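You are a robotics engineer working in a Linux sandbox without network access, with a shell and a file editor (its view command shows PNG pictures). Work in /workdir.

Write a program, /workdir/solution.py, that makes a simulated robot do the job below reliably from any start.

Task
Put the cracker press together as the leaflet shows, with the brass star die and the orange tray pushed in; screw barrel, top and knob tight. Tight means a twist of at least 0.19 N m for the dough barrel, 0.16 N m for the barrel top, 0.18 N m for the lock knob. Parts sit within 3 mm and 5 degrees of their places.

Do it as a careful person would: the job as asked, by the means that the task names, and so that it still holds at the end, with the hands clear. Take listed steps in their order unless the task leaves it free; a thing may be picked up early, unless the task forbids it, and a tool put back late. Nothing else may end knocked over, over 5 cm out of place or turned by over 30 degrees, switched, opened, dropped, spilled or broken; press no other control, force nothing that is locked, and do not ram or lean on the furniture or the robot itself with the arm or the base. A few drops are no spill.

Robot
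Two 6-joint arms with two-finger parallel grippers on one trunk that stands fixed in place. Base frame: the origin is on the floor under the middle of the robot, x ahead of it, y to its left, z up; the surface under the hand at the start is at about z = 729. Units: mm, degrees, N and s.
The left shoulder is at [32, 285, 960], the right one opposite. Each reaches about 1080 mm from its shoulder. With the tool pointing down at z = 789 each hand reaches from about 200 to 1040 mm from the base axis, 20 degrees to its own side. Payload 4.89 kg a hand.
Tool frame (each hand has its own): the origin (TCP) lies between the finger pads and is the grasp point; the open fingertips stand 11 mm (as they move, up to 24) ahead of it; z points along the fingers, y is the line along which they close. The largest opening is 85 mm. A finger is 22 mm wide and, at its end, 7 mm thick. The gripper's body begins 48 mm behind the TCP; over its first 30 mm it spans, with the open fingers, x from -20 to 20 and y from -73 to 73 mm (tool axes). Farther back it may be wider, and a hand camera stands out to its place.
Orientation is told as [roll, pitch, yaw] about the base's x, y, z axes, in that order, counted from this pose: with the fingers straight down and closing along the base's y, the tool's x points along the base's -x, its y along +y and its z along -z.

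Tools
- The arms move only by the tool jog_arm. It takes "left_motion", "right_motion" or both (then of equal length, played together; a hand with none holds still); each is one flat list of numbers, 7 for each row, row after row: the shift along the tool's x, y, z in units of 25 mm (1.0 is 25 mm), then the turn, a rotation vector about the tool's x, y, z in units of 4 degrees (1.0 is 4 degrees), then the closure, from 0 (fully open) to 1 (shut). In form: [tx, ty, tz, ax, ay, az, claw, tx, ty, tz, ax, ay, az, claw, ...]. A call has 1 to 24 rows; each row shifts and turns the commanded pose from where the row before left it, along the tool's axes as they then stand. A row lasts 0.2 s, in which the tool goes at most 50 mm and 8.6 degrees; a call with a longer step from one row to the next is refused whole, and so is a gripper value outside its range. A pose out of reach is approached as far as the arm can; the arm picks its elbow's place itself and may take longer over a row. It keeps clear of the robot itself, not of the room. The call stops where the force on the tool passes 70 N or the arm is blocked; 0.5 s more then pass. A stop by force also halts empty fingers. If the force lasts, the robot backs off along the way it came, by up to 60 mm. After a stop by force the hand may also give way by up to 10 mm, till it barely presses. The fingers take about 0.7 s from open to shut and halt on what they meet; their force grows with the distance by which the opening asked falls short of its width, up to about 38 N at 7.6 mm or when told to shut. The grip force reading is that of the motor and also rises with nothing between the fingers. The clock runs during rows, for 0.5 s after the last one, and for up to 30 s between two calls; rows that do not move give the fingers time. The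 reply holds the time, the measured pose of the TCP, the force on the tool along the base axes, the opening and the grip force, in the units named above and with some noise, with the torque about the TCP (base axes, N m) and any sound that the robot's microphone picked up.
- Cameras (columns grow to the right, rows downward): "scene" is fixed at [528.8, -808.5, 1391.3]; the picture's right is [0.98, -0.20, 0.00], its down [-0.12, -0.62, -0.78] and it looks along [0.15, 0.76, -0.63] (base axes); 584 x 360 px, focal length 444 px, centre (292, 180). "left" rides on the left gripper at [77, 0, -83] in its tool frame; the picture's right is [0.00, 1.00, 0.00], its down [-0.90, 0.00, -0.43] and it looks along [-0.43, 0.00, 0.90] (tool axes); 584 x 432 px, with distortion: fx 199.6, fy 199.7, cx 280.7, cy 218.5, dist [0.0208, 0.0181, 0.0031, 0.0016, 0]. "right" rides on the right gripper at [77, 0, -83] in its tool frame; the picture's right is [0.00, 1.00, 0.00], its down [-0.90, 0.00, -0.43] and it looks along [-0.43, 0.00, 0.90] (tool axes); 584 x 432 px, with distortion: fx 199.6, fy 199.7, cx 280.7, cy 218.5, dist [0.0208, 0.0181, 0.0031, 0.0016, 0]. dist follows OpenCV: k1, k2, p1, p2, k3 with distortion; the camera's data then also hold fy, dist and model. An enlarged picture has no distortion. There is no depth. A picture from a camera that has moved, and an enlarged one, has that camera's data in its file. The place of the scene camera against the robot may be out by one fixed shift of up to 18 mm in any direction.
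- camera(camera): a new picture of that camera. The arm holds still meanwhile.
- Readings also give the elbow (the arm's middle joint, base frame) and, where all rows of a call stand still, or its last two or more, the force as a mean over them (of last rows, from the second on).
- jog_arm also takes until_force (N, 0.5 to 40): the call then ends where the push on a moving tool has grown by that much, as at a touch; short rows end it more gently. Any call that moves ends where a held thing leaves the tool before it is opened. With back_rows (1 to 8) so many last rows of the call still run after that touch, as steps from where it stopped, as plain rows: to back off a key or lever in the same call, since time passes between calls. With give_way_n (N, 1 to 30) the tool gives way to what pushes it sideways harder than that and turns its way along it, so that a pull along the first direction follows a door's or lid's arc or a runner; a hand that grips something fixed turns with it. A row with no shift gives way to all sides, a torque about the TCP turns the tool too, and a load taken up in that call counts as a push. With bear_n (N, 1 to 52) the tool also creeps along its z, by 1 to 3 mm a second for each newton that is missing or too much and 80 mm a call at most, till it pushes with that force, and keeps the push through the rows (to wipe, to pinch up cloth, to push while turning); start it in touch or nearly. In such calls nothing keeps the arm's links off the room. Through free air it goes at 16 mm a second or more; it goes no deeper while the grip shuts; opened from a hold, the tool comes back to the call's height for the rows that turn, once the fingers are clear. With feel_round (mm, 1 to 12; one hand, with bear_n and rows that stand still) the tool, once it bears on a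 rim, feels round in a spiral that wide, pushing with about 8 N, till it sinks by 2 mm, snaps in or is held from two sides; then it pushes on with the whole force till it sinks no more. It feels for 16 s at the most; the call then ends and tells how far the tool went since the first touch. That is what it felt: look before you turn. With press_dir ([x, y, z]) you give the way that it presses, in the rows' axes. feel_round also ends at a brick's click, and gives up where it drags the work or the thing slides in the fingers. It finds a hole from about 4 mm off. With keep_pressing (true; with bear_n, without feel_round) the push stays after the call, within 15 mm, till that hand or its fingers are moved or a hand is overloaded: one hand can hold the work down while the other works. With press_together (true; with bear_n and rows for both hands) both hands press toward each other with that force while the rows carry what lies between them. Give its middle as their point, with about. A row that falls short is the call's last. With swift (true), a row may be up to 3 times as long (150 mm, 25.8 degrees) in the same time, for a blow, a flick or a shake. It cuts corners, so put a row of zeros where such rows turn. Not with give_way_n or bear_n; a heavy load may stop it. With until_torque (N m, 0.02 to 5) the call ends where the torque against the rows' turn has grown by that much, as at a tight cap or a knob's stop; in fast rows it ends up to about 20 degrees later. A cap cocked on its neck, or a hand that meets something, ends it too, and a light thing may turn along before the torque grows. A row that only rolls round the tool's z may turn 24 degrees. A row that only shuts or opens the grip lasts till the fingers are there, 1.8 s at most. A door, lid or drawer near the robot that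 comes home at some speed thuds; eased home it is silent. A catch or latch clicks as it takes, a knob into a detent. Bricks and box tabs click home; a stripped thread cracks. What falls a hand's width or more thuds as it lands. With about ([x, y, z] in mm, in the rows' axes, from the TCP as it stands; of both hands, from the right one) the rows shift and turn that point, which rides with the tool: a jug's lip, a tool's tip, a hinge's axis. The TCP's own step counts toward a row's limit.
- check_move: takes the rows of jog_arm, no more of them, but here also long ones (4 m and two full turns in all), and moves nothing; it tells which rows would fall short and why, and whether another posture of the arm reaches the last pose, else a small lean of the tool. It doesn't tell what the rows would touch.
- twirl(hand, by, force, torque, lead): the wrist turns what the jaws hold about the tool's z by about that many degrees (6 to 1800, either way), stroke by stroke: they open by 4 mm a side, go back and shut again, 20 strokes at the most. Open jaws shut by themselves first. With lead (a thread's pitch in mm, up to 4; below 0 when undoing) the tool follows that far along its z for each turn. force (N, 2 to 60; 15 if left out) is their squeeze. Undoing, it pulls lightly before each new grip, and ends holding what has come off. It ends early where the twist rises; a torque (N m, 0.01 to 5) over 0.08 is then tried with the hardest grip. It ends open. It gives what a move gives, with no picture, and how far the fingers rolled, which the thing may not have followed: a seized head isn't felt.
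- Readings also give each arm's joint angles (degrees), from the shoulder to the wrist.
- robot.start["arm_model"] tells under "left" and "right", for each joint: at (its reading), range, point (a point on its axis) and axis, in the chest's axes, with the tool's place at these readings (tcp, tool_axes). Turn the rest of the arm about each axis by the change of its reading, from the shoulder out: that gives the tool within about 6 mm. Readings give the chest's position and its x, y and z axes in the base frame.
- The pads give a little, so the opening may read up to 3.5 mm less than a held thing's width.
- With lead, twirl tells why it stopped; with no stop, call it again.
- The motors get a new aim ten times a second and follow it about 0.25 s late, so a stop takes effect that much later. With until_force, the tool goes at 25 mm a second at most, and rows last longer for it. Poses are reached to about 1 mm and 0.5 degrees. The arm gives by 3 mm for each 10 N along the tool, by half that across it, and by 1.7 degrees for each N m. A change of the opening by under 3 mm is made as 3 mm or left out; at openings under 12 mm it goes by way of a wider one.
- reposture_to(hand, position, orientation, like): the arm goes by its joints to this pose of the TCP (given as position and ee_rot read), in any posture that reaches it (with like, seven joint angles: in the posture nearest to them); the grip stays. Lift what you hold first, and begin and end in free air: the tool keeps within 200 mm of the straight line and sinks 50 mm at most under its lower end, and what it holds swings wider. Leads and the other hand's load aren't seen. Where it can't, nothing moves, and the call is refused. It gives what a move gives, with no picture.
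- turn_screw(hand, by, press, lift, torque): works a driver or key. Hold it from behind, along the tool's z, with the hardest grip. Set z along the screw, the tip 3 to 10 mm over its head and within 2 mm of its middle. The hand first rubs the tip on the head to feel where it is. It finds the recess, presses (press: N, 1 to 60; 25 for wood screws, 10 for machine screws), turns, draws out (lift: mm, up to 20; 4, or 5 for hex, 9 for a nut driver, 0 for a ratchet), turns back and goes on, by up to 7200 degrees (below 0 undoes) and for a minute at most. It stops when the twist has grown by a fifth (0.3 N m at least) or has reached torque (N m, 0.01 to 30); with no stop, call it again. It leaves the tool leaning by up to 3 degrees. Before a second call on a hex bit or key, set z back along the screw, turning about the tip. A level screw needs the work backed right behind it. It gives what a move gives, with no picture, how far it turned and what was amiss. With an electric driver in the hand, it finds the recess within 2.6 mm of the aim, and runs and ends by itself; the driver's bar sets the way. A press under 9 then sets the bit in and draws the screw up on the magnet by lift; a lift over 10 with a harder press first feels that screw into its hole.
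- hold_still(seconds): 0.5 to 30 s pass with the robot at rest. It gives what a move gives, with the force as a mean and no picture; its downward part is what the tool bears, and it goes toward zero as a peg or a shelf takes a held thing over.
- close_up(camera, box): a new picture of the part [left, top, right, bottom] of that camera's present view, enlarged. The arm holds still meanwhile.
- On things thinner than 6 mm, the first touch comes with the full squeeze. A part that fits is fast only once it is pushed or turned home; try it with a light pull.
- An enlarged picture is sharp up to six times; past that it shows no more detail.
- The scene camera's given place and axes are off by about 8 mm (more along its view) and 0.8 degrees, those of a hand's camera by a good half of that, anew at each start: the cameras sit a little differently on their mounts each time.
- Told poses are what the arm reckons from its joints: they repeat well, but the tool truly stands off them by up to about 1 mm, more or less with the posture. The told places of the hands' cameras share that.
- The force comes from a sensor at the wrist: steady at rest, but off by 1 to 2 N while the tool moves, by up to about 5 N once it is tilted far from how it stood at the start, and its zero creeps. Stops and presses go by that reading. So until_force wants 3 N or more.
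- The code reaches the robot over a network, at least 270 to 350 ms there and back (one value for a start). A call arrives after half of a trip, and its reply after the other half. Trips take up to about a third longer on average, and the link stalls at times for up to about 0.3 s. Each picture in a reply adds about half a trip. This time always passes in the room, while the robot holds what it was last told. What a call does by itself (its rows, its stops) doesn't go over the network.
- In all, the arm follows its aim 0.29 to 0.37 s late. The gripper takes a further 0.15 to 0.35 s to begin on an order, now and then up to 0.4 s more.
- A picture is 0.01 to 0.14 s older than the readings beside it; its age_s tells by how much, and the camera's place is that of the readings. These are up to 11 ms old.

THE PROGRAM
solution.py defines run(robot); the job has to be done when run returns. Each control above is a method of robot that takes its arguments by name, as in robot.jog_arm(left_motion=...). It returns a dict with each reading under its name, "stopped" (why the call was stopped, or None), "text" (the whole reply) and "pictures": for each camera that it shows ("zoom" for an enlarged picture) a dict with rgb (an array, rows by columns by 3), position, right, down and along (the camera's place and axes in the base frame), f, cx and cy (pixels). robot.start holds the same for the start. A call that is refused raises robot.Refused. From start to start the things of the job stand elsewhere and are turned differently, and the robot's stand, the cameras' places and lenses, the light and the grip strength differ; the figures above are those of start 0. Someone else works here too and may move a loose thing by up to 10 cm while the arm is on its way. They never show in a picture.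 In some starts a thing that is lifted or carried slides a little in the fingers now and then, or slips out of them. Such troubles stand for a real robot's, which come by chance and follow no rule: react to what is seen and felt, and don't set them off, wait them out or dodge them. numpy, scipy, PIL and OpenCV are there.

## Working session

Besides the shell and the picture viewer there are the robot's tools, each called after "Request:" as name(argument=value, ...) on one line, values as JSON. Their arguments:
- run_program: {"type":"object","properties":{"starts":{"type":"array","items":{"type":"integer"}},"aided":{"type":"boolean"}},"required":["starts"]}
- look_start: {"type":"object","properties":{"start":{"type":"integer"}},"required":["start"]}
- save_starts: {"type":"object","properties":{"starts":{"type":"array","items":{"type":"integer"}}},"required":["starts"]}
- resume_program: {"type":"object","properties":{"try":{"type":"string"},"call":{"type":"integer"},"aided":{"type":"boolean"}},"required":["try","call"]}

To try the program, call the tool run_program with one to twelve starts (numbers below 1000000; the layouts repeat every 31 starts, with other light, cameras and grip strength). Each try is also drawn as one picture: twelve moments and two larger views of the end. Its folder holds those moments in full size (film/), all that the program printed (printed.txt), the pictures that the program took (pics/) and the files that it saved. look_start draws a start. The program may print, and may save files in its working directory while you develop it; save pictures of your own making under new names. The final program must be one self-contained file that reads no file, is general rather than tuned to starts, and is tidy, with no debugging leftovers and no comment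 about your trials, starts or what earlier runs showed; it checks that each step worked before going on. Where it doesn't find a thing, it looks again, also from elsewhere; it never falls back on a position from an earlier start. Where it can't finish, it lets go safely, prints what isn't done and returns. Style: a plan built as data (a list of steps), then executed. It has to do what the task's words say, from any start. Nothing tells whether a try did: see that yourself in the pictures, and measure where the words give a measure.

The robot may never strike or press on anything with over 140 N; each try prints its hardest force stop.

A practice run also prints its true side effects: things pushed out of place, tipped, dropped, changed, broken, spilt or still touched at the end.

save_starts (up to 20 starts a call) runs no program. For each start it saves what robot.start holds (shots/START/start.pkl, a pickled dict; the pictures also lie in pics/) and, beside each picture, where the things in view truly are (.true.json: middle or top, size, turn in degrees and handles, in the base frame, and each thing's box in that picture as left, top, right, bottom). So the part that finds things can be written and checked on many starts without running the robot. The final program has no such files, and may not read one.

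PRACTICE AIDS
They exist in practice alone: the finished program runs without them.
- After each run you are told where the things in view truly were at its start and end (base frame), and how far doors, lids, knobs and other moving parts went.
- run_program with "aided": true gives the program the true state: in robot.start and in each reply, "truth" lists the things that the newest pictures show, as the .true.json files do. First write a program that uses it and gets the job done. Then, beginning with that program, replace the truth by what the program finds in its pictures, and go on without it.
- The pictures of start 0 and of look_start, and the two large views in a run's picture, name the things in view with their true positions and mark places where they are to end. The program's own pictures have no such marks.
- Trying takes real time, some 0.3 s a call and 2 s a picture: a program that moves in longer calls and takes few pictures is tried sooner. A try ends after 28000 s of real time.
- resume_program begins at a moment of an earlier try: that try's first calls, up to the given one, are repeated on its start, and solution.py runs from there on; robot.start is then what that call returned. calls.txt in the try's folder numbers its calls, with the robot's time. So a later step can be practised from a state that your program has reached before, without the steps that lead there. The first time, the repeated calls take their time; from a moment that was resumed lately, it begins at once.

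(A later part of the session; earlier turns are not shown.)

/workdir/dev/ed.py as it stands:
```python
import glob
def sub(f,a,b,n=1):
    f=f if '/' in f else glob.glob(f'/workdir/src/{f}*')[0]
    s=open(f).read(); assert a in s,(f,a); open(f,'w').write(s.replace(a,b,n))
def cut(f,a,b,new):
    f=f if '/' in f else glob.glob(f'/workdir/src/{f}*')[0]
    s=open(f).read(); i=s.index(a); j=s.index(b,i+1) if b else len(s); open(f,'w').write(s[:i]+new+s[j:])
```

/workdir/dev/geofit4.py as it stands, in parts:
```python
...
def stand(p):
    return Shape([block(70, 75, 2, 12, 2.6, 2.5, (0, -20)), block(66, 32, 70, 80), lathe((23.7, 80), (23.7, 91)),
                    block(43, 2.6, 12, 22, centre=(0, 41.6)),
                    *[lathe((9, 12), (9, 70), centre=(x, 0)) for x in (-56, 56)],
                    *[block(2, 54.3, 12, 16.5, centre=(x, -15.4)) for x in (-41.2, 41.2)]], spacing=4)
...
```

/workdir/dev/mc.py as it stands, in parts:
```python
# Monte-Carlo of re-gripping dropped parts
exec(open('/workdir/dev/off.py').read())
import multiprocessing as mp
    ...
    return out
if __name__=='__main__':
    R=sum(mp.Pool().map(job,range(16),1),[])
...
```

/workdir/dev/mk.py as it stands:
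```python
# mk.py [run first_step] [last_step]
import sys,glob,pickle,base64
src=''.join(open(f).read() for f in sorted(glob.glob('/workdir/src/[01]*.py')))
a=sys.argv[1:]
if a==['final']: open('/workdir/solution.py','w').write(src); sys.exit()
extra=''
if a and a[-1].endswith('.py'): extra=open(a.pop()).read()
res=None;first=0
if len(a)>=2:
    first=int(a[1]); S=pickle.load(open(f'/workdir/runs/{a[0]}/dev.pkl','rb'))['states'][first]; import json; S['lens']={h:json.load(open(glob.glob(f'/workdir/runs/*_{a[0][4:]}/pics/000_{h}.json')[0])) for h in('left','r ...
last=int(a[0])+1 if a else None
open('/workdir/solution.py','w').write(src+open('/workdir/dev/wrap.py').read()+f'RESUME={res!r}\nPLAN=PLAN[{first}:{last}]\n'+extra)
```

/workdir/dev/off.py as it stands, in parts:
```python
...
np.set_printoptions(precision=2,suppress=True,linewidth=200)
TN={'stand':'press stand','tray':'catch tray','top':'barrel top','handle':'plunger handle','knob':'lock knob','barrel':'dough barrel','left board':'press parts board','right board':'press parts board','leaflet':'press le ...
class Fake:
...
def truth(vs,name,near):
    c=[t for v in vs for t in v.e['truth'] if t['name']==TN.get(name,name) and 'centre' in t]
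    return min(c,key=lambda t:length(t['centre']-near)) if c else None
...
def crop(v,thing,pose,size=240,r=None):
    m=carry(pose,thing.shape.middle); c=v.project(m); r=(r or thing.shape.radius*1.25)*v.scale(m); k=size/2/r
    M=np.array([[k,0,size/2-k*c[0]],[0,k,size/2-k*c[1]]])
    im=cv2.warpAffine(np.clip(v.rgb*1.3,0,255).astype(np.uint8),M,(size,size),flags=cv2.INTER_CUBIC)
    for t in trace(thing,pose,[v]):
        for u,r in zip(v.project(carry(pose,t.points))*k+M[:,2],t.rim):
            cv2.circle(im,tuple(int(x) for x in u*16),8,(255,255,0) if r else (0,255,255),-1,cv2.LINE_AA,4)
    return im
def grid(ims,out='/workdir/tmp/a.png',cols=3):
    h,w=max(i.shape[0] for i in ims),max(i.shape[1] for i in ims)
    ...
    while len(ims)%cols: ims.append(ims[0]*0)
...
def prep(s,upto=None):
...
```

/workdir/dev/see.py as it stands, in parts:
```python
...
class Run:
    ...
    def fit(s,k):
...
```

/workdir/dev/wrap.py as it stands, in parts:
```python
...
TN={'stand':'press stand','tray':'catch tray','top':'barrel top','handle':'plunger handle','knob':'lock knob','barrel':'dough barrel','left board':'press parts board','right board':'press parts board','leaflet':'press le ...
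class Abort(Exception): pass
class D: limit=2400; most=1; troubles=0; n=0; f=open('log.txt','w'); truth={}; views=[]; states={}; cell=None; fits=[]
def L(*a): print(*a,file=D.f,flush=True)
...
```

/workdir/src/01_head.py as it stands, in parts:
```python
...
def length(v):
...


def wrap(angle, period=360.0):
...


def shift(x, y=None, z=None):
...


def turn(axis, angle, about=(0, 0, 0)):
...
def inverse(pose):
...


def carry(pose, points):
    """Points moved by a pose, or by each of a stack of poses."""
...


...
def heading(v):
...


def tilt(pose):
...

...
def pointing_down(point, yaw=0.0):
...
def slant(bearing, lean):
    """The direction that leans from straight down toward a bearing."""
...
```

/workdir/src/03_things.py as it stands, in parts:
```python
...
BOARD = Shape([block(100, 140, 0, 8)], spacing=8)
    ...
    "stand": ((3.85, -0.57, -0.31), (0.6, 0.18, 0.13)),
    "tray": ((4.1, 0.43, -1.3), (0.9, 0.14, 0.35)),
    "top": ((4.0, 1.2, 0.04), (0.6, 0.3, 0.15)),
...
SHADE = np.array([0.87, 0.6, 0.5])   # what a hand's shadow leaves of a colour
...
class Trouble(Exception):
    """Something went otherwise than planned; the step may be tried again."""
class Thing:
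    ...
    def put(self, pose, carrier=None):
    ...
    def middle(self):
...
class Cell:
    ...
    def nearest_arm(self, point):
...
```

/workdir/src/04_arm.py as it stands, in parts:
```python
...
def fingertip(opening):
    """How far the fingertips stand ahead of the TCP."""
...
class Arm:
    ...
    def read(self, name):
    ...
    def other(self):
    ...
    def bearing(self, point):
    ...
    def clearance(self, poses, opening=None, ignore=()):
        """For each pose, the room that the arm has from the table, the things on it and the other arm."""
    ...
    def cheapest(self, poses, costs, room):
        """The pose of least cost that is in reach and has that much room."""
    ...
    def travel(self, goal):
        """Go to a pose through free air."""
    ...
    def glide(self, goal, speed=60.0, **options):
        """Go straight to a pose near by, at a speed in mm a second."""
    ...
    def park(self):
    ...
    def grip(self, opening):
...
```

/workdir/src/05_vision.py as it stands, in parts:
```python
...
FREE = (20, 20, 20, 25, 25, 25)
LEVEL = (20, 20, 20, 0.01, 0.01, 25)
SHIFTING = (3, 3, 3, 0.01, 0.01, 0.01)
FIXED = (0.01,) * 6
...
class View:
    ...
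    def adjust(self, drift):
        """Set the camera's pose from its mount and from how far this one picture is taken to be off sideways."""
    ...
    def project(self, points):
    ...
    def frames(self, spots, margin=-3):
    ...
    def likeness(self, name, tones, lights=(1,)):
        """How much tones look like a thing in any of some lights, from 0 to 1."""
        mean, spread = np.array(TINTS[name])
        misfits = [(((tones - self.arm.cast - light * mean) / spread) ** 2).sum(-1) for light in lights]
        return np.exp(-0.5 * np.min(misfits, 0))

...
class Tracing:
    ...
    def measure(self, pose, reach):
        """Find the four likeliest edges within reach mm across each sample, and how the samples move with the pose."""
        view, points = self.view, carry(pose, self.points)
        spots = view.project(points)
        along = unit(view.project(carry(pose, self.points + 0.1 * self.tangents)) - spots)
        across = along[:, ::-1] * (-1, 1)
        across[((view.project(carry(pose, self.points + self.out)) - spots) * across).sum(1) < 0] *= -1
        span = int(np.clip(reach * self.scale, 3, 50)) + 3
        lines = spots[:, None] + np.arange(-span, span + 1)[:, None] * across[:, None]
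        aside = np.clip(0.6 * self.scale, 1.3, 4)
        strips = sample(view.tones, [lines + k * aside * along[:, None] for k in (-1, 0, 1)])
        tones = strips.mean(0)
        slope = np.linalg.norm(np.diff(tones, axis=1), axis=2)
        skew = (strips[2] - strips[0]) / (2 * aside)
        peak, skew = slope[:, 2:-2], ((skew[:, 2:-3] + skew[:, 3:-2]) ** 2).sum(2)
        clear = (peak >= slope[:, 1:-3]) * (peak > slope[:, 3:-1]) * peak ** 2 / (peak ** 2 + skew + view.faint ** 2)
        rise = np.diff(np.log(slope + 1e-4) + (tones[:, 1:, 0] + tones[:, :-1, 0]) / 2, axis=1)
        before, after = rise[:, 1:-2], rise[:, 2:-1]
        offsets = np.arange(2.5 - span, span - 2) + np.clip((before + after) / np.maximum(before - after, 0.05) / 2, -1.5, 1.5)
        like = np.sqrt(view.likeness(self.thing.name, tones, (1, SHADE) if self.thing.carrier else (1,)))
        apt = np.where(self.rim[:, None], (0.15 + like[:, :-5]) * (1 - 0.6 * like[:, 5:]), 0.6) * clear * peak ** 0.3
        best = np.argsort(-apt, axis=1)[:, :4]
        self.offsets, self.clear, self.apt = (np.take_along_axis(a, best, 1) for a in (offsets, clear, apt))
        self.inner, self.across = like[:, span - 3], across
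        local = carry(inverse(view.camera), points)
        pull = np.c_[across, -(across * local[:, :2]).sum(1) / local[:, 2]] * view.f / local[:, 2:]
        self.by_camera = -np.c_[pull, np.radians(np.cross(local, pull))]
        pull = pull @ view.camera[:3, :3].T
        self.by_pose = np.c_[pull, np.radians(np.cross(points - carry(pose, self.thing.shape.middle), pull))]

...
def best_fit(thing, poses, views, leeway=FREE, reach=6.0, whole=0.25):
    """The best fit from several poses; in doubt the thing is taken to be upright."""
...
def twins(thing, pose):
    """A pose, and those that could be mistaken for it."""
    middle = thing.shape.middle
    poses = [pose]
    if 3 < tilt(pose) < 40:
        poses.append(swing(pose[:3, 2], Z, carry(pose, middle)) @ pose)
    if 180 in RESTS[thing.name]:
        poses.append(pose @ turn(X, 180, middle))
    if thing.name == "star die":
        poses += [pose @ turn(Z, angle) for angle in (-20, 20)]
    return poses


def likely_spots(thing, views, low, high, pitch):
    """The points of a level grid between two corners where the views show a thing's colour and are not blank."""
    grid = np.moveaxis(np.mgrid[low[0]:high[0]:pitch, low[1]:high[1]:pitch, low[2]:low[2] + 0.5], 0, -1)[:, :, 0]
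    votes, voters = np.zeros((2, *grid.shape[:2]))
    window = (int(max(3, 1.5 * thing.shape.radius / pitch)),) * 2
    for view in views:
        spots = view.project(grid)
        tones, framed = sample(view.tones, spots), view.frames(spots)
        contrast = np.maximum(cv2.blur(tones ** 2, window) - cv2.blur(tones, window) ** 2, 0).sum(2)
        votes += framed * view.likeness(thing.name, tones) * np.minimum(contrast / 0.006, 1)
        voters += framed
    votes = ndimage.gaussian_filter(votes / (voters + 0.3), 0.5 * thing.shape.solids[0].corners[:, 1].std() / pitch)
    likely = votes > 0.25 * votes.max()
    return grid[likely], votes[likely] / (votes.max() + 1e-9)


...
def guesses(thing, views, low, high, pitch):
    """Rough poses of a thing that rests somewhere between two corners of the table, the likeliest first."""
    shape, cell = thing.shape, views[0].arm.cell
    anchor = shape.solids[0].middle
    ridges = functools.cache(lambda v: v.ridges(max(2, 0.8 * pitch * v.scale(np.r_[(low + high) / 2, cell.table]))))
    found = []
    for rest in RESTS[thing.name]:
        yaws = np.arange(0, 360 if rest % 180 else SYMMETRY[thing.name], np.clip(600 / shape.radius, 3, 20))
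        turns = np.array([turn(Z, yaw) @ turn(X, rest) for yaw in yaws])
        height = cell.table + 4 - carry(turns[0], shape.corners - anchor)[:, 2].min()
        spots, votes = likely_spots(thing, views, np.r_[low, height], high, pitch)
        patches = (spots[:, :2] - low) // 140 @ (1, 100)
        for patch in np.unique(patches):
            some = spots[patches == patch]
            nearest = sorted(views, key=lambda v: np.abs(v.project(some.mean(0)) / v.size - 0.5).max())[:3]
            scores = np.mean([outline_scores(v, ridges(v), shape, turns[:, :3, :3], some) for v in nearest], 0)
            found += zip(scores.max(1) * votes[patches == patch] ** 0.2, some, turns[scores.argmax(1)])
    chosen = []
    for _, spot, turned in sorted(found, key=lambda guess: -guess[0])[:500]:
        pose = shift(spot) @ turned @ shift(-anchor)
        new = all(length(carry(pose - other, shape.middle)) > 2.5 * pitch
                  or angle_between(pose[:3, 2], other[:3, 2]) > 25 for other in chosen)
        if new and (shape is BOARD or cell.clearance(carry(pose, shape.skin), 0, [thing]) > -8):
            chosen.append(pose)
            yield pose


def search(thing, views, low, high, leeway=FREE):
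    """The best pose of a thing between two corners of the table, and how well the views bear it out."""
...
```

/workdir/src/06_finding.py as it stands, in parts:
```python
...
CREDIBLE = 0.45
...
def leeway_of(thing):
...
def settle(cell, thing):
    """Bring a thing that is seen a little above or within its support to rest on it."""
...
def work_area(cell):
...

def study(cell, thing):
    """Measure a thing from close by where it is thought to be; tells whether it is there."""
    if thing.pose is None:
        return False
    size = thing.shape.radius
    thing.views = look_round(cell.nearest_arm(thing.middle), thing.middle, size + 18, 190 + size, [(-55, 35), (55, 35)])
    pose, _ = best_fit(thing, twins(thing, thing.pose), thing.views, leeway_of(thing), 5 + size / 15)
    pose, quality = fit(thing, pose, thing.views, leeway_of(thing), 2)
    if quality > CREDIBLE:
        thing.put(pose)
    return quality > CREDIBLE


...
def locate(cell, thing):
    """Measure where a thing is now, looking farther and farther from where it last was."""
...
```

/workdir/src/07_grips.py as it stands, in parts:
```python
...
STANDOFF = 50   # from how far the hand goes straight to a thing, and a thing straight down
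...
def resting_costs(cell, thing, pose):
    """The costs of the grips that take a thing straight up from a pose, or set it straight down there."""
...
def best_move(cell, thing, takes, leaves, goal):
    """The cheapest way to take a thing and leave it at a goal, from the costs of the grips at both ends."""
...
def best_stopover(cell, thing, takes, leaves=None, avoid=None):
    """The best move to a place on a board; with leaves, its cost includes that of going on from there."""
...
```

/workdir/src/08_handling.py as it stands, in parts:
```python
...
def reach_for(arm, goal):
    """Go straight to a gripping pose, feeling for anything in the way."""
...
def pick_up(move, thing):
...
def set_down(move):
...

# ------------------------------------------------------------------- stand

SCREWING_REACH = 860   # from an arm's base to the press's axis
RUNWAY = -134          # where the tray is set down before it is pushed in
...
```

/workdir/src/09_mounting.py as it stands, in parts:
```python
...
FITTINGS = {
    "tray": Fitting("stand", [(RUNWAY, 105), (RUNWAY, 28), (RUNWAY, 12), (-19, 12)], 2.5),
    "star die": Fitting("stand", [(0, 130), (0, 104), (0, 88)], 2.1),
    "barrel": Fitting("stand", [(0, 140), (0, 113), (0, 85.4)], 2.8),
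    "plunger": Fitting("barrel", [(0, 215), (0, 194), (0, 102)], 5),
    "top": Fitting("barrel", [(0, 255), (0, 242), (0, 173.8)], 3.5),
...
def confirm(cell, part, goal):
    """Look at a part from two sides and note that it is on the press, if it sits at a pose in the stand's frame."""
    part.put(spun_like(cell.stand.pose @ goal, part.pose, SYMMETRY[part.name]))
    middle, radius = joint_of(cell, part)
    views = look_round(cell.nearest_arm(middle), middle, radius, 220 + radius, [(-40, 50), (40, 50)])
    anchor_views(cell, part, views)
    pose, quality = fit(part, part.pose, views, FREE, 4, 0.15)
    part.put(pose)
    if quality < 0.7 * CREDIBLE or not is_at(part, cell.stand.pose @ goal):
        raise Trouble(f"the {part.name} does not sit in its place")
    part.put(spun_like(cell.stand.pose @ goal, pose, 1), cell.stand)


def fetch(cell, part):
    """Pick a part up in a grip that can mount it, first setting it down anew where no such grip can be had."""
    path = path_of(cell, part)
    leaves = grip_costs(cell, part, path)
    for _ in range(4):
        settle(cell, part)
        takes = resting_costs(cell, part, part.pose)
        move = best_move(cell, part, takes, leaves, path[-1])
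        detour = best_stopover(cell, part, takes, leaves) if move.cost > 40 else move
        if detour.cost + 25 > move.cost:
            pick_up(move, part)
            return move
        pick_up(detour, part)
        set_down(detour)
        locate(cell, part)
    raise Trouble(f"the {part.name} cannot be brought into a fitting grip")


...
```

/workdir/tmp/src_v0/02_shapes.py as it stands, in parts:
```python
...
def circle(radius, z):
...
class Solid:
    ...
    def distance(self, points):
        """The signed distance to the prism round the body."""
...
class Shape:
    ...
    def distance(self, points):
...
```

```bash
cd /workdir && python - <<'E'
exec(open('dev/ed.py').read())
sub('05','SHIFTING = ','FLAT = (20, 20, 0.01, 0.01, 0.01, 25)\nSHIFTING = ')
sub('09','fit(part, part.pose, views, FREE, 4, 0.15)','fit(part, part.pose, views, FLAT if part.name == "tray" else FREE, 4, 0.15)')
cut('06','    pose, _ = best_fit(thing, twins','    if quality > CREDIBLE','''    pose, quality = pin_down(thing, thing.views)
''')
sub('06','def study','''def pin_down(thing, views):
    """The best pose of a thing near where it is thought to be, and how well the views bear it out."""
    leeway, poses = leeway_of(thing), twins(thing, thing.pose)
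    if leeway is FREE:
        poses += itertools.islice(guesses(thing, views, thing.middle[:2] - 21, thing.middle[:2] + 22, 3), 6)
    pose, _ = best_fit(thing, poses, views, leeway, 5 + thing.shape.radius / 15)
    return best_fit(thing, twins(thing, pose), views, leeway, 2.5)


def study''')
sub('05','''    if 3 < tilt(pose) < 40:''','''    if 3 < tilt(pose) < 50:''')
sub('05','''    if thing.name == "star die":
        poses +=''','''    if thing.name == "handle":
        poses += [pose @ turn(X, angle, middle) for angle in (-60, -30, 30, 60, 90)]
    if thing.name == "star die":
        poses +=''')
E
cat > dev/st.py <<'E'
# redo all studies offline
__name__='x'
exec(open('/workdir/dev/see.py').read())
n=0;t0=time.time()
for run in sorted(sum([glob.glob(f'/workdir/runs/{p}*') for p in sys.argv[1:]],[])):
    try: R=Run(os.path.basename(run))
    except Exception: continue
    for k,f in enumerate(R.fits):
        if f['tag'] in('study','pin_down') and f['name']!='stand' and not(k and R.fits[k-1]['views'][0][0]==f['views'][0][0]):
            cell,vs,th,f=R.fit(k); t=vs[-1].truth.get(TN.get(th.name,th.name))
            for v in vs: v.adjust(np.zeros(2))
            p,q=pin_down(th,vs); n+=1; o=R.fits[k+1]
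            e=lambda p:(length(carry(p,th.shape.middle)-t['centre']),tilt(p))
            if e(p)[0]>2.5 or abs(tilt(p)-t['tilt'])>3.5 or q<0.55: print(run[14:],k,th.name,'new %.2f e%.1f t%.0f'%(q,*e(p)),'old %.2f e%.1f t%.0f'%(o['q'],*e(o['pose'])),'true',t['tilt'])
print(n,time.time()-t0)
E
python dev/st.py 029 03
```

```text
030_start2 56 star die new 0.10 e78.0 t97 old 0.06 e75.2 t7 true 0
030_start3 87 plunger new 0.22 e30.4 t59 old 0.06 e99.8 t3 true 28
030_start3 93 plunger new 0.27 e286.6 t28 old 0.29 e302.5 t95 true 28
030_start3 97 plunger new 0.28 e272.8 t93 old 0.28 e302.2 t98 true 28
030_start3 101 plunger new 0.28 e309.4 t84 old 0.26 e298.6 t106 true 28
030_start7 72 barrel new 0.38 e23.7 t94 old 0.16 e149.2 t94 true 94
032_start14 8 plunger new 0.26 e70.9 t91 old 0.22 e107.8 t7 true 0
035_start8 94 top new 0.07 e104.4 t88 old 0.03 e76.0 t9 true 0
038_start124 104 handle new 0.58 e3.9 t38 old 0.55 e2.8 t31 true 12
038_start128 90 top new 0.13 e35.2 t5 old 0.06 e53.9 t1 true 0
140 50.53330945968628
```

```bash
cd /workdir && S=420 C=2 python dev/see.py 038_start124 105
```

```text
(no output)
```

View /workdir/tmp/a.png

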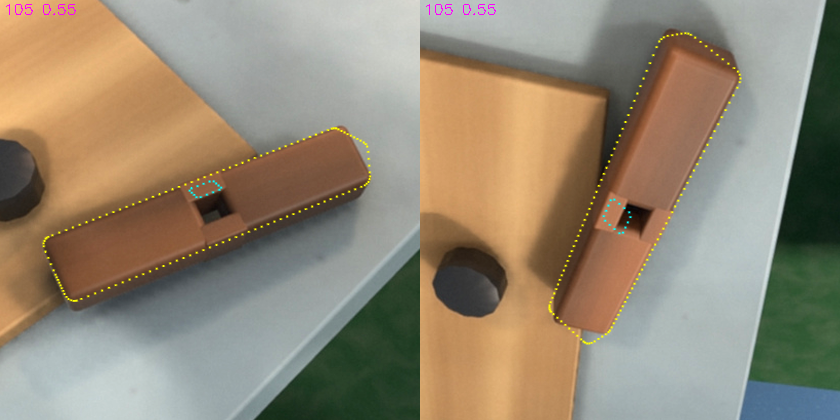

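```bash
cd /workdir && python - <<'E'
exec(open('dev/ed.py').read())
sub('05','(1, SHADE) if self.thing.carrier else (1,)','(1, SHADE)')
sub('dev/st.py','n=0;','n=0;Q=collections.defaultdict(list);')
sub('dev/st.py',"            if e(p)[0]>2.5","            if e(p)[0]<5: Q[th.name].append((q,e(p)[0],abs(tilt(p)-t['tilt']),o['q'],e(o['pose'])[0],abs(tilt(o['pose'])-t['tilt'])))\n            if e(p)[0]>2.5")
open('dev/st.py','a').write("for k,v in Q.items(): print(k,len(v),np.mean(v,0),np.min(v,0)[0].round(2))\n")
E
python dev/st.py 029 03; ls dev
```

```text
029_start3 32 tray new 0.81 e2.9 t1 old 0.73 e1.3 t1 true 0
030_start2 56 star die new 0.14 e77.2 t97 old 0.06 e75.2 t7 true 0
030_start3 87 plunger new 0.24 e29.8 t65 old 0.06 e99.8 t3 true 28
030_start3 93 plunger new 0.32 e302.4 t93 old 0.29 e302.5 t95 true 28
030_start3 97 plunger new 0.28 e273.1 t101 old 0.28 e302.2 t98 true 28
030_start3 101 plunger new 0.28 e301.3 t70 old 0.26 e298.6 t106 true 28
030_start7 72 barrel new 0.28 e27.4 t99 old 0.16 e149.2 t94 true 94
032_start14 8 plunger new 0.31 e135.9 t97 old 0.22 e107.8 t7 true 0
035_start8 94 top new 0.10 e105.0 t88 old 0.03 e76.0 t9 true 0
038_start124 31 tray new 0.72 e4.2 t5 old 0.89 e1.0 t1 true 0
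038_start127 38 tray new 0.71 e2.4 t4 old 0.64 e7.5 t13 true 0
038_start128 90 top new 0.16 e32.0 t23 old 0.06 e53.9 t1 true 0
140 56.24008393287659
tray 30 [0.86 1.27 0.87 0.81 1.72 1.66] 0.71
star die 17 [0.91 0.73 0.31 0.91 0.74 0.3 ] 0.88
barrel 20 [0.73 0.87 0.35 0.74 0.87 0.36] 0.66
plunger 26 [0.73 1.04 0.29 0.7  2.62 1.12] 0.58
top 13 [0.88 0.79 0.36 0.88 0.79 0.36] 0.85
handle 17 [0.81 0.86 0.48 0.76 1.41 7.78] 0.77
knob 8 [0.76 1.33 0.56 0.76 1.35 0.58] 0.73
aid.py
col.py
colstat.py
e1.py
e10.py
e11.py
e12.py
e2.py
e3.py
e4.py
e5.py
e6.py
e7.py
e8.py
e9.py
ed.py
geofit.py
geofit2.py
geofit3.py
geofit4.py
lg
lib0.py
mc.py
mk.py
moves.py
off.py
old_shapes.py
p1.py
qs.py
s1.py
see.py
st.py
top.py
tq
v1.py
v1.sh
v2.py
v3.py
v4.py
v5.py
v6.py
v7.py
v8.py
wrap.py
x1.py
```

```bash
cd /workdir && python - <<'E'
exec(open('dev/ed.py').read())
sub('06','best_fit(thing, twins(thing, pose), views, leeway, 2.5)','best_fit(thing, poses + twins(thing, pose), views, leeway, 2.5)')
sub('dev/st.py',"if e(p)[0]>2.5 or abs(tilt(p)-t['tilt'])>3.5 or q<0.55","if q>0.35 and (e(p)[0]>2.5 or abs(tilt(p)-t['tilt'])>3 or q<0.55)")
E
python dev/st.py 029 03;  python - <<'E'
exec(open('dev/ed.py').read())
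sub('03','"tray": ((4.1, 0.43, -1.3), (0.9, 0.14, 0.35))','"tray": ((4.3, 0.43, -1.4), (0.6, 0.13, 0.33))')
E
python dev/st.py 029 03 | grep tray; cat dev/s1.py | head -30
```

```text
140 92.12325501441956
tray 30 [0.88 1.07 0.61 0.81 1.72 1.66] 0.78
star die 17 [0.91 0.73 0.3  0.91 0.74 0.3 ] 0.88
barrel 20 [0.73 0.86 0.35 0.74 0.87 0.36] 0.66
plunger 26 [0.73 1.02 0.24 0.7  2.62 1.12] 0.62
top 13 [0.88 0.8  0.36 0.88 0.79 0.36] 0.86
handle 17 [0.81 0.86 0.49 0.76 1.41 7.78] 0.77
knob 8 [0.76 1.34 0.54 0.76 1.35 0.58] 0.73
038_start127 44 tray new 0.80 e2.5 t2 old 0.80 e2.3 t2 true 0
tray 30 [0.88 1.08 0.58 0.81 1.72 1.66] 0.78
import pickle
LOG=[]
class View:
    def __init__(s,pic,arm):
        LOG.append(dict(pic=dict(pic),side=arm.side,reading={k:v for k,v in arm.cell.reading.items() if k not in('pictures','truth')},truth=TRUTH[0]))
TRUTH=[None]
def run(robot):
    cell=Cell(robot); cell.lenses=robot.start['pictures']
    call=cell.call
    def c2(control,**k):
        r=call(control,**k); TRUTH[0]=r.get('truth'); return r
    cell.call=c2
    L,R=cell.arms
    R.travel(pointing_down((430,-400,1080)))
    for arm in cell.arms:
        for x,y,t in ((640,310,14),(770,260,25),(770,40,25),(640,90,14)):
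            arm.travel(pointing_down((x,-arm.inward*y,1090))@turn(Y,-t))
            for box in ((20,0,340,240),(240,0,560,240)): arm.enlarge(box)
        t=next(t for e in LOG for t in e['truth'] if t['name']=='press stand'); c=np.array(t['centre'])
        out=unit((c-arm.base)*(1,1,0))
        for bearing,lean,roll in ((0,12,-150),(70,35,-75),(0,45,0),(-70,35,75),(0,12,150)):
            d=carry(turn(Z,bearing),out)*np.sin(np.radians(lean))-Z*np.cos(np.radians(lean))
            arm.face(c,d,300,roll); arm.photograph(c,120)
        arm.travel(pointing_down((430,-400*arm.inward,1080)))
    pickle.dump(LOG,open('log.pkl','wb'))
```

```bash
cd /workdir && python - <<'E'
exec(open('dev/ed.py').read())
sub('03','"tray": ((4.3, 0.43, -1.4), (0.6, 0.13, 0.33))','"tray": ((4.1, 0.43, -1.3), (0.9, 0.14, 0.35))')
E
cat > dev/sv.py <<'E'
# redo the survey's searches offline
exec(open('/workdir/dev/off.py').read())
import multiprocessing as mp
def job(s):
    cell,sv,cv=prep(s+93,'tray'); views=sv; T=cell.things; y=cell.stand.middle[1]; o=[]; qs={}
    cell.stand.put(None); keep=[(a.mount,a.cast) for a in cell.arms]
    for a in cell.arms: a.mount,a.cast=np.zeros(6),np.zeros(3)
    areas = {"stand":((520, -480), (1080, 600)),"left board": ((520, y), (1080, 640)), "right board": ((520, -520), (1080, y)),"leaflet": ((960, y - 200), (1170, y + 200))}
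    for n in list(areas)+[n for n in T if n not in areas]:
        th=T[n]; p,q=search(th,views,*(areas.get(n) or work_area(cell)),leeway_of(th)); qs[n]=q
        for a,(m,c) in zip(cell.arms,keep): a.mount,a.cast=m,c
        if q>0.36: th.put(p)
        m=carry(p,th.shape.middle); t=truth(sv+cv,n,m)
        if t is None or length(m-t['centre'])>7 or q<0.45 or (n!='leaflet' and abs(tilt(p)-t.get('tilt',0))>8): o.append(f"{n} q{q:.2f} e{length(m-t['centre']) if t else -1:.0f} t{tilt(p):.0f}/{t and t.get('tilt')}")
    return s,o,qs
if __name__=='__main__':
    R=mp.Pool().map(job,range(16),1)
    for s,o,_ in R:
        if o: print(s,o)
    print({n:round(min(r[2][n] for r in R),2) for n in R[0][2]})
E
time python dev/sv.py
```

```text
0 ['stand q0.72 e11 t0/0', 'leaflet q0.60 e23 t60/0']
1 ['stand q0.48 e9 t0/0', 'leaflet q0.65 e23 t60/0']
2 ['stand q0.61 e9 t0/0', 'leaflet q0.66 e24 t60/0']
3 ['stand q0.81 e8 t0/0', 'leaflet q0.69 e22 t60/0']
4 ['leaflet q0.70 e23 t60/0']
5 ['stand q0.54 e10 t0/0', 'leaflet q0.69 e23 t60/0']
6 ['leaflet q0.71 e23 t60/0']
7 ['leaflet q0.63 e22 t60/0']
8 ['leaflet q0.69 e23 t60/0', 'tray q0.70 e6 t8/0']
9 ['stand q0.61 e16 t0/0', 'leaflet q0.64 e22 t60/0']
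10 ['stand q0.53 e8 t0/0', 'leaflet q0.58 e23 t60/0']
11 ['stand q0.54 e13 t0/0', 'leaflet q0.68 e22 t60/0']
12 ['stand q0.54 e13 t0/0', 'leaflet q0.68 e22 t60/0', 'tray q0.27 e55 t11/0']
13 ['leaflet q0.64 e23 t60/0']
14 ['leaflet q0.70 e23 t60/0']
15 ['leaflet q0.64 e23 t60/0']
{'stand': np.float64(0.48), 'left board': np.float64(0.66), 'right board': np.float64(0.67), 'leaflet': np.float64(0.58), 'tray': np.float64(0.27), 'top': np.float64(0.78), 'star die': np.float64(0.67), 'handle': np.float64(0.72), 'knob': np.float64(0.63), 'barrel': np.float64(0.61), 'plunger': np.float64(0.54), 'ribbon die': np.float64(0.73)}
real	2m23.250s
user	4m33.567s
sys	0m4.990s
```

```bash
cd /workdir && python - <<'E'
exec(open('dev/ed.py').read())
sub('05','(((tones - self.arm.cast - light * mean) / spread) ** 2)','((((tones - self.arm.cast) / light - mean) / spread) ** 2)')
E
cat > tmp/t1.py <<'E'
exec(open('/workdir/dev/off.py').read())
for SHADE in (SHADE,np.ones(3)):
  for s in 8,12:
    cell,sv,cv=prep(s+93); T=cell.things
    for n in list(FITTINGS)+['ribbon die']: T[n].put(None)
    th=T['tray']; t=truth(sv,'tray',np.zeros(3)); lo,hi=work_area(cell)
    for g in itertools.islice(guesses(th,sv,np.array(lo),np.array(hi),7),3):
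        p,q=fit(th,g,sv,FREE,11,0.7); print(s,carry(g,th.shape.middle)-t['centre'],round(wrap(heading(g[:3,0])-t['yaw'],180)),carry(p,th.shape.middle)-t['centre'],round(q,2),t['centre'])
grid([crop(v,th,shift(t['centre'])@turn(Z,t['yaw'])@shift(0,0,-9),200) for v in sv if v.frames(v.project(np.array(t['centre'])),20)],cols=6)
E
python tmp/t1.py
```

```text
8 [ -1.77 -20.16  -4.04] 14 [-1.56 -2.29 -5.72] 0.68 [721.0, 505.0, 746.0]
8 [ 40.23 -20.16  -4.04] 14 [ 44.7  -16.9   -3.24] 0.37 [721.0, 505.0, 746.0]
8 [ 26.23 -34.16  -4.04] 41 [ 27.3  -31.13  -3.58] 0.17 [721.0, 505.0, 746.0]
12 [ -5.39 -60.51  -3.68] -39 [ -1.78 -57.61 -10.57] 0.2 [866.0, 521.0, 742.0]
12 [-26.39 -32.51  -3.68] 60 [-24.04 -35.81   0.97] 0.26 [866.0, 521.0, 742.0]
12 [  8.61 -46.51  -3.68] 52 [ 12.6  -43.02  -7.16] 0.14 [866.0, 521.0, 742.0]
8 [ -1.77 -20.16  -4.04] 14 [-1.18 -2.28 -5.9 ] 0.69 [721.0, 505.0, 746.0]
8 [ 40.23 -20.16  -4.04] 14 [ 44.76 -16.66  -3.31] 0.33 [721.0, 505.0, 746.0]
8 [ 26.23 -34.16  -4.04] 41 [ 27.66 -32.33  -1.57] 0.12 [721.0, 505.0, 746.0]
12 [ -5.39 -60.51  -3.68] -39 [ -0.95 -59.37  -9.41] 0.15 [866.0, 521.0, 742.0]
12 [-26.39 -32.51  -3.68] 60 [-20.1  -26.91  -7.66] 0.22 [866.0, 521.0, 742.0]
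12 [  8.61 -46.51  -3.68] 52 [ 12.32 -44.07  -5.09] 0.11 [866.0, 521.0, 742.0]
```

View /workdir/tmp/a.png

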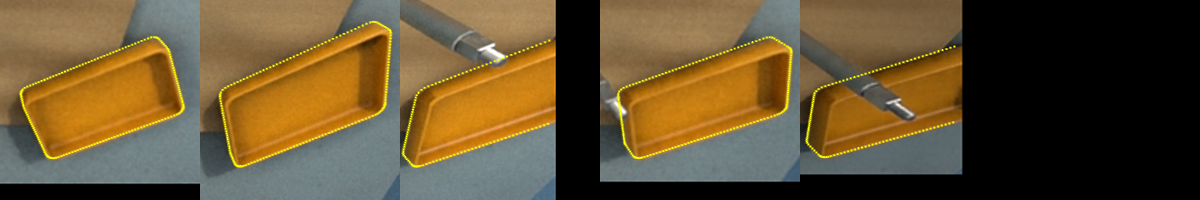

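```bash
cd /workdir && for f in runs/0[23]*/log.txt; do grep -B2 '^!!.*slipped' $f | awk -v f=${f:5:12} '/^[0-9]/{printf "%s %s %s %s ", (n++%2==0?f:""),$2,$4,$5; if(match($0,/row [0-9]+/)) printf "%s", substr($0,RSTART,RLENGTH)} /^!!/{print " "$3}'; done; grep -h "measure_load" runs/038*/log.txt | awk '{t=$(NF-2); if (t>4 && t<60) print $3,t}' | sort | uniq -c | tr '\n' ';'
```

```text
028_start15/ 344s clasp.grip 1  346s pick_up.glide 12 row 7 tray
028_start15/ 416s clasp.grip 1  418s pick_up.glide 12 row 10 tray
030_start7/l 468s pick_up.glide 12  471s insert.travel 24 row 8 barrel
032_start14/ 724s pick_up.glide 12  726s insert.travel 21 row 6 plunger
038_start127 218s clasp.grip 1  220s pick_up.glide 12 row 6 tray
038_start131 228s clasp.grip 1  231s pick_up.glide 12 row 9 tray
      2 barrel 20;      1 tray 7;
```

```bash
cd /workdir && python - <<'E'
exec(open('dev/ed.py').read())
sub('08','''

# ------------------------------------------------------------------- stand''','''

def shove(cell, thing):
    """Push a thing that cannot be gripped to where it can, with shut fingers; what stands on its edge falls over."""
    arm, middle, skin = cell.nearest_arm(thing.middle), thing.middle, carry(thing.pose, thing.shape.skin)
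    arm.other.park()
    arm.grip(0)
    options = []
    for way in circle(1, 0)[::2]:
        behind = ((middle - skin) @ way).max()
        tips = middle - (behind + 16) * way + 0.3 * (middle[2] - skin[:, 2].min()) * Z
        hands = np.array([pointing_down(tips, arm.bearing(tips)) @ turn(Y, -lean) @ turn(Z, roll)
                          @ shift(0, 0, -fingertip(0)) for lean in (0, 20, 35, 50) for roll in (0, 90)])
        hands = hands[arm.clearance(shift(55 * way) @ hands, 0, [thing]) > 2]
        hand = arm.cheapest(hands, np.arange(len(hands)), 2) if len(hands) else None
        if hand is not None and cell.clearance(skin + 40 * way, 0, [thing]) > -3:
            then = min(resting_costs(cell, thing, shift(40 * way) @ thing.pose).min(), 80)
            options.append((then + behind + arm.distance(middle + 8 * way) + cell.chance.uniform(0, 10), way, hand))
    if not options:
        raise Trouble(f"there is no way to get at the {thing.name}")
    _, way, hand = min(options, key=lambda option: option[0])
    arm.travel(hand @ shift(0, 0, -STANDOFF))
    reach_for(arm, hand)
    arm.glide(shift(55 * way) @ hand, 15, until_force=5)
    arm.glide(arm.aim @ shift(0, 0, -STANDOFF))


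# ------------------------------------------------------------------- stand''')
sub('08','for way in circle(1, 0)[::2]:','for way in (slant(bearing, 90) for bearing in range(0, 360, 20)):')
cut('09','    for _ in range(4):\n        settle','    raise Trouble(f"the {part.name} cannot be brought','''    for _ in range(6):
        settle(cell, part)
        takes = resting_costs(cell, part, part.pose)
        move = best_move(cell, part, takes, leaves, path[-1])
        detour = best_stopover(cell, part, takes, leaves) if move.cost > 40 else move
        if detour.cost + 25 > move.cost:
            pick_up(move, part)
            return move
        if np.isfinite(detour.cost):
            pick_up(detour, part)
            set_down(detour)
        else:
            shove(cell, part)
        locate(cell, part)
''')
cut('05','def likely_spots','    votes, voters','''def likely_spots(thing, views, grid, pitch):
    """The points of a grid where the views show a thing's colour and are not blank."""
''')
sub('05','def likely_spots','''def ground(cell, low, high, pitch):
    """A grid of points between two corners of the table, each on what a thing would rest on there."""
    grid = np.moveaxis(np.mgrid[low[0]:high[0]:pitch, low[1]:high[1]:pitch, 0:1], 0, -1)[:, :, 0] + cell.table * Z
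    levels = np.full(grid.shape[:2], BOARD.height / 2)
    for solid in cell.stand.shape.solids[:2] if cell.stand.pose is not None else ():
        top = solid.corners[:, 2].max()
        levels[solid.distance(carry(inverse(cell.stand.pose), grid + top * Z)) < 1] = top
    return grid + levels[..., None] * Z


def likely_spots''')
cut('05','        height = cell.table + 4','        patches =','''        height = -carry(turns[0], shape.corners - anchor)[:, 2].min()
        spots, votes = likely_spots(thing, views, ground(cell, low, high, pitch) + height * Z, pitch)
''')
sub('05','def ground(cell, low','def ground(cell, thing, low')
sub('05','ground(cell, low','ground(cell, thing, low')
sub('05','if cell.stand.pose is not None else ():','if thing.name in FITTINGS else ():')
E
cat src/02_shapes.py | sed -n 1,60p
```

```text
# ------------------------------------------------------------------ shapes


def outline(half_x, half_y, corner, z, centre=(0, 0)):
    """A level rectangle with rounded corners, anticlockwise; a circle if all three sizes are equal."""
    if corner >= max(half_x, half_y):
        a = np.radians(np.arange(0, 360, 7.5))
        points = corner * np.c_[np.cos(a), np.sin(a)]
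    else:
        points = np.array([(sx * (half_x - corner) + corner * np.cos(a), sy * (half_y - corner) + corner * np.sin(a))
                           for k, (sx, sy) in enumerate([(1, 1), (-1, 1), (-1, -1), (1, -1)])
                           for a in np.radians(90 * k + np.linspace(0, 90, 5 if corner > 0 else 1))])
    return np.c_[points + centre, np.full(len(points), float(z))]


def circle(radius, z):
    return outline(radius, radius, radius, z)


class Solid:
    """A convex body: an outline extruded along z and drawn in as its profile of (inset, z) pairs says."""

    def __init__(self, half_x, half_y, corner, profile, centre):
        loops = np.array([outline(half_x - d, half_y - d, corner - d, z, centre) for d, z in profile])
        ahead = np.roll(loops, -1, axis=1)
        sides = unit(np.cross(ahead[:-1] - loops[:-1], loops[1:] - loops[:-1]))
        cap = np.tile(Z, (1, loops.shape[1], 1))
        faces = np.concatenate([-cap, sides, cap])
        self.edges = np.concatenate([
            np.stack([loops, ahead, faces[:-1], faces[1:]], 2).reshape(-1, 4, 3),
            np.stack([loops[:-1], loops[1:], sides, np.roll(sides, 1, 1)], 2).reshape(-1, 4, 3)])
        self.normals = np.vstack([sides.reshape(-1, 3), -Z, Z])
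        self.offsets = (self.normals * np.vstack([loops[:-1].reshape(-1, 3), loops[0, 0], loops[-1, 0]])).sum(1)
        self.corners = loops.reshape(-1, 3)
        low, high = profile[0][1], profile[-1][1]
        self.middle = np.array([*centre, (low + high) / 2])
        self.core = np.array([half_x - corner, half_y - corner, (high - low) / 2])
        self.corner = corner

    def distance(self, points):
        """The signed distance to the prism round the body."""
        x, y, z = np.moveaxis(np.abs(points - self.middle) - self.core, -1, 0)
        flat = np.hypot(np.maximum(x, 0), np.maximum(y, 0)) + np.minimum(np.maximum(x, y), 0) - self.corner
        return np.hypot(np.maximum(flat, 0), np.maximum(z, 0)) + np.minimum(np.maximum(flat, z), 0)

    def crossed(self, points, rays, margin):
        """Which stretches from points to points + rays pass through the body grown by margin."""
        rate = rays @ self.normals.T
        rate[np.abs(rate) < 1e-9] = 1e-9
        t = (self.offsets + margin - points @ self.normals.T) / rate
        return np.where(rate < 0, t, 0).max(1) < np.where(rate > 0, t, 1).min(1)


def lathe(*profile, centre=(0, 0)):
    """A solid of revolution from (radius, z) pairs."""
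    widest = max(radius for radius, _ in profile)
    return Solid(widest, widest, widest, [(widest - radius, z) for radius, z in profile], centre)


def block(half_x, half_y, low, high, corner=0.0, ease=0.0, centre=(0, 0)):
```

```bash
cd /workdir && sed -i 's/most=1;/most=3;/; s/limit=2400/limit=3200/' dev/wrap.py && python dev/st.py 038_start12 | tail -8 && python dev/mk.py && python -c "import ast;ast.parse(open('solution.py').read())"
```

```text
36 21.694949626922607
tray 10 [0.86 1.16 0.72 0.85 1.68 1.74] 0.78
star die 5 [0.91 0.84 0.41 0.91 0.85 0.4 ] 0.9
barrel 4 [0.7  0.84 0.25 0.71 0.86 0.25] 0.66
plunger 6 [0.76 0.78 0.22 0.76 0.8  0.22] 0.68
top 4 [0.88 0.96 0.37 0.88 0.96 0.37] 0.86
handle 5 [ 0.83  0.85  0.81  0.62  2.82 25.04] 0.8
knob 1 [0.74 1.22 1.06 0.74 1.25 0.97] 0.74
```

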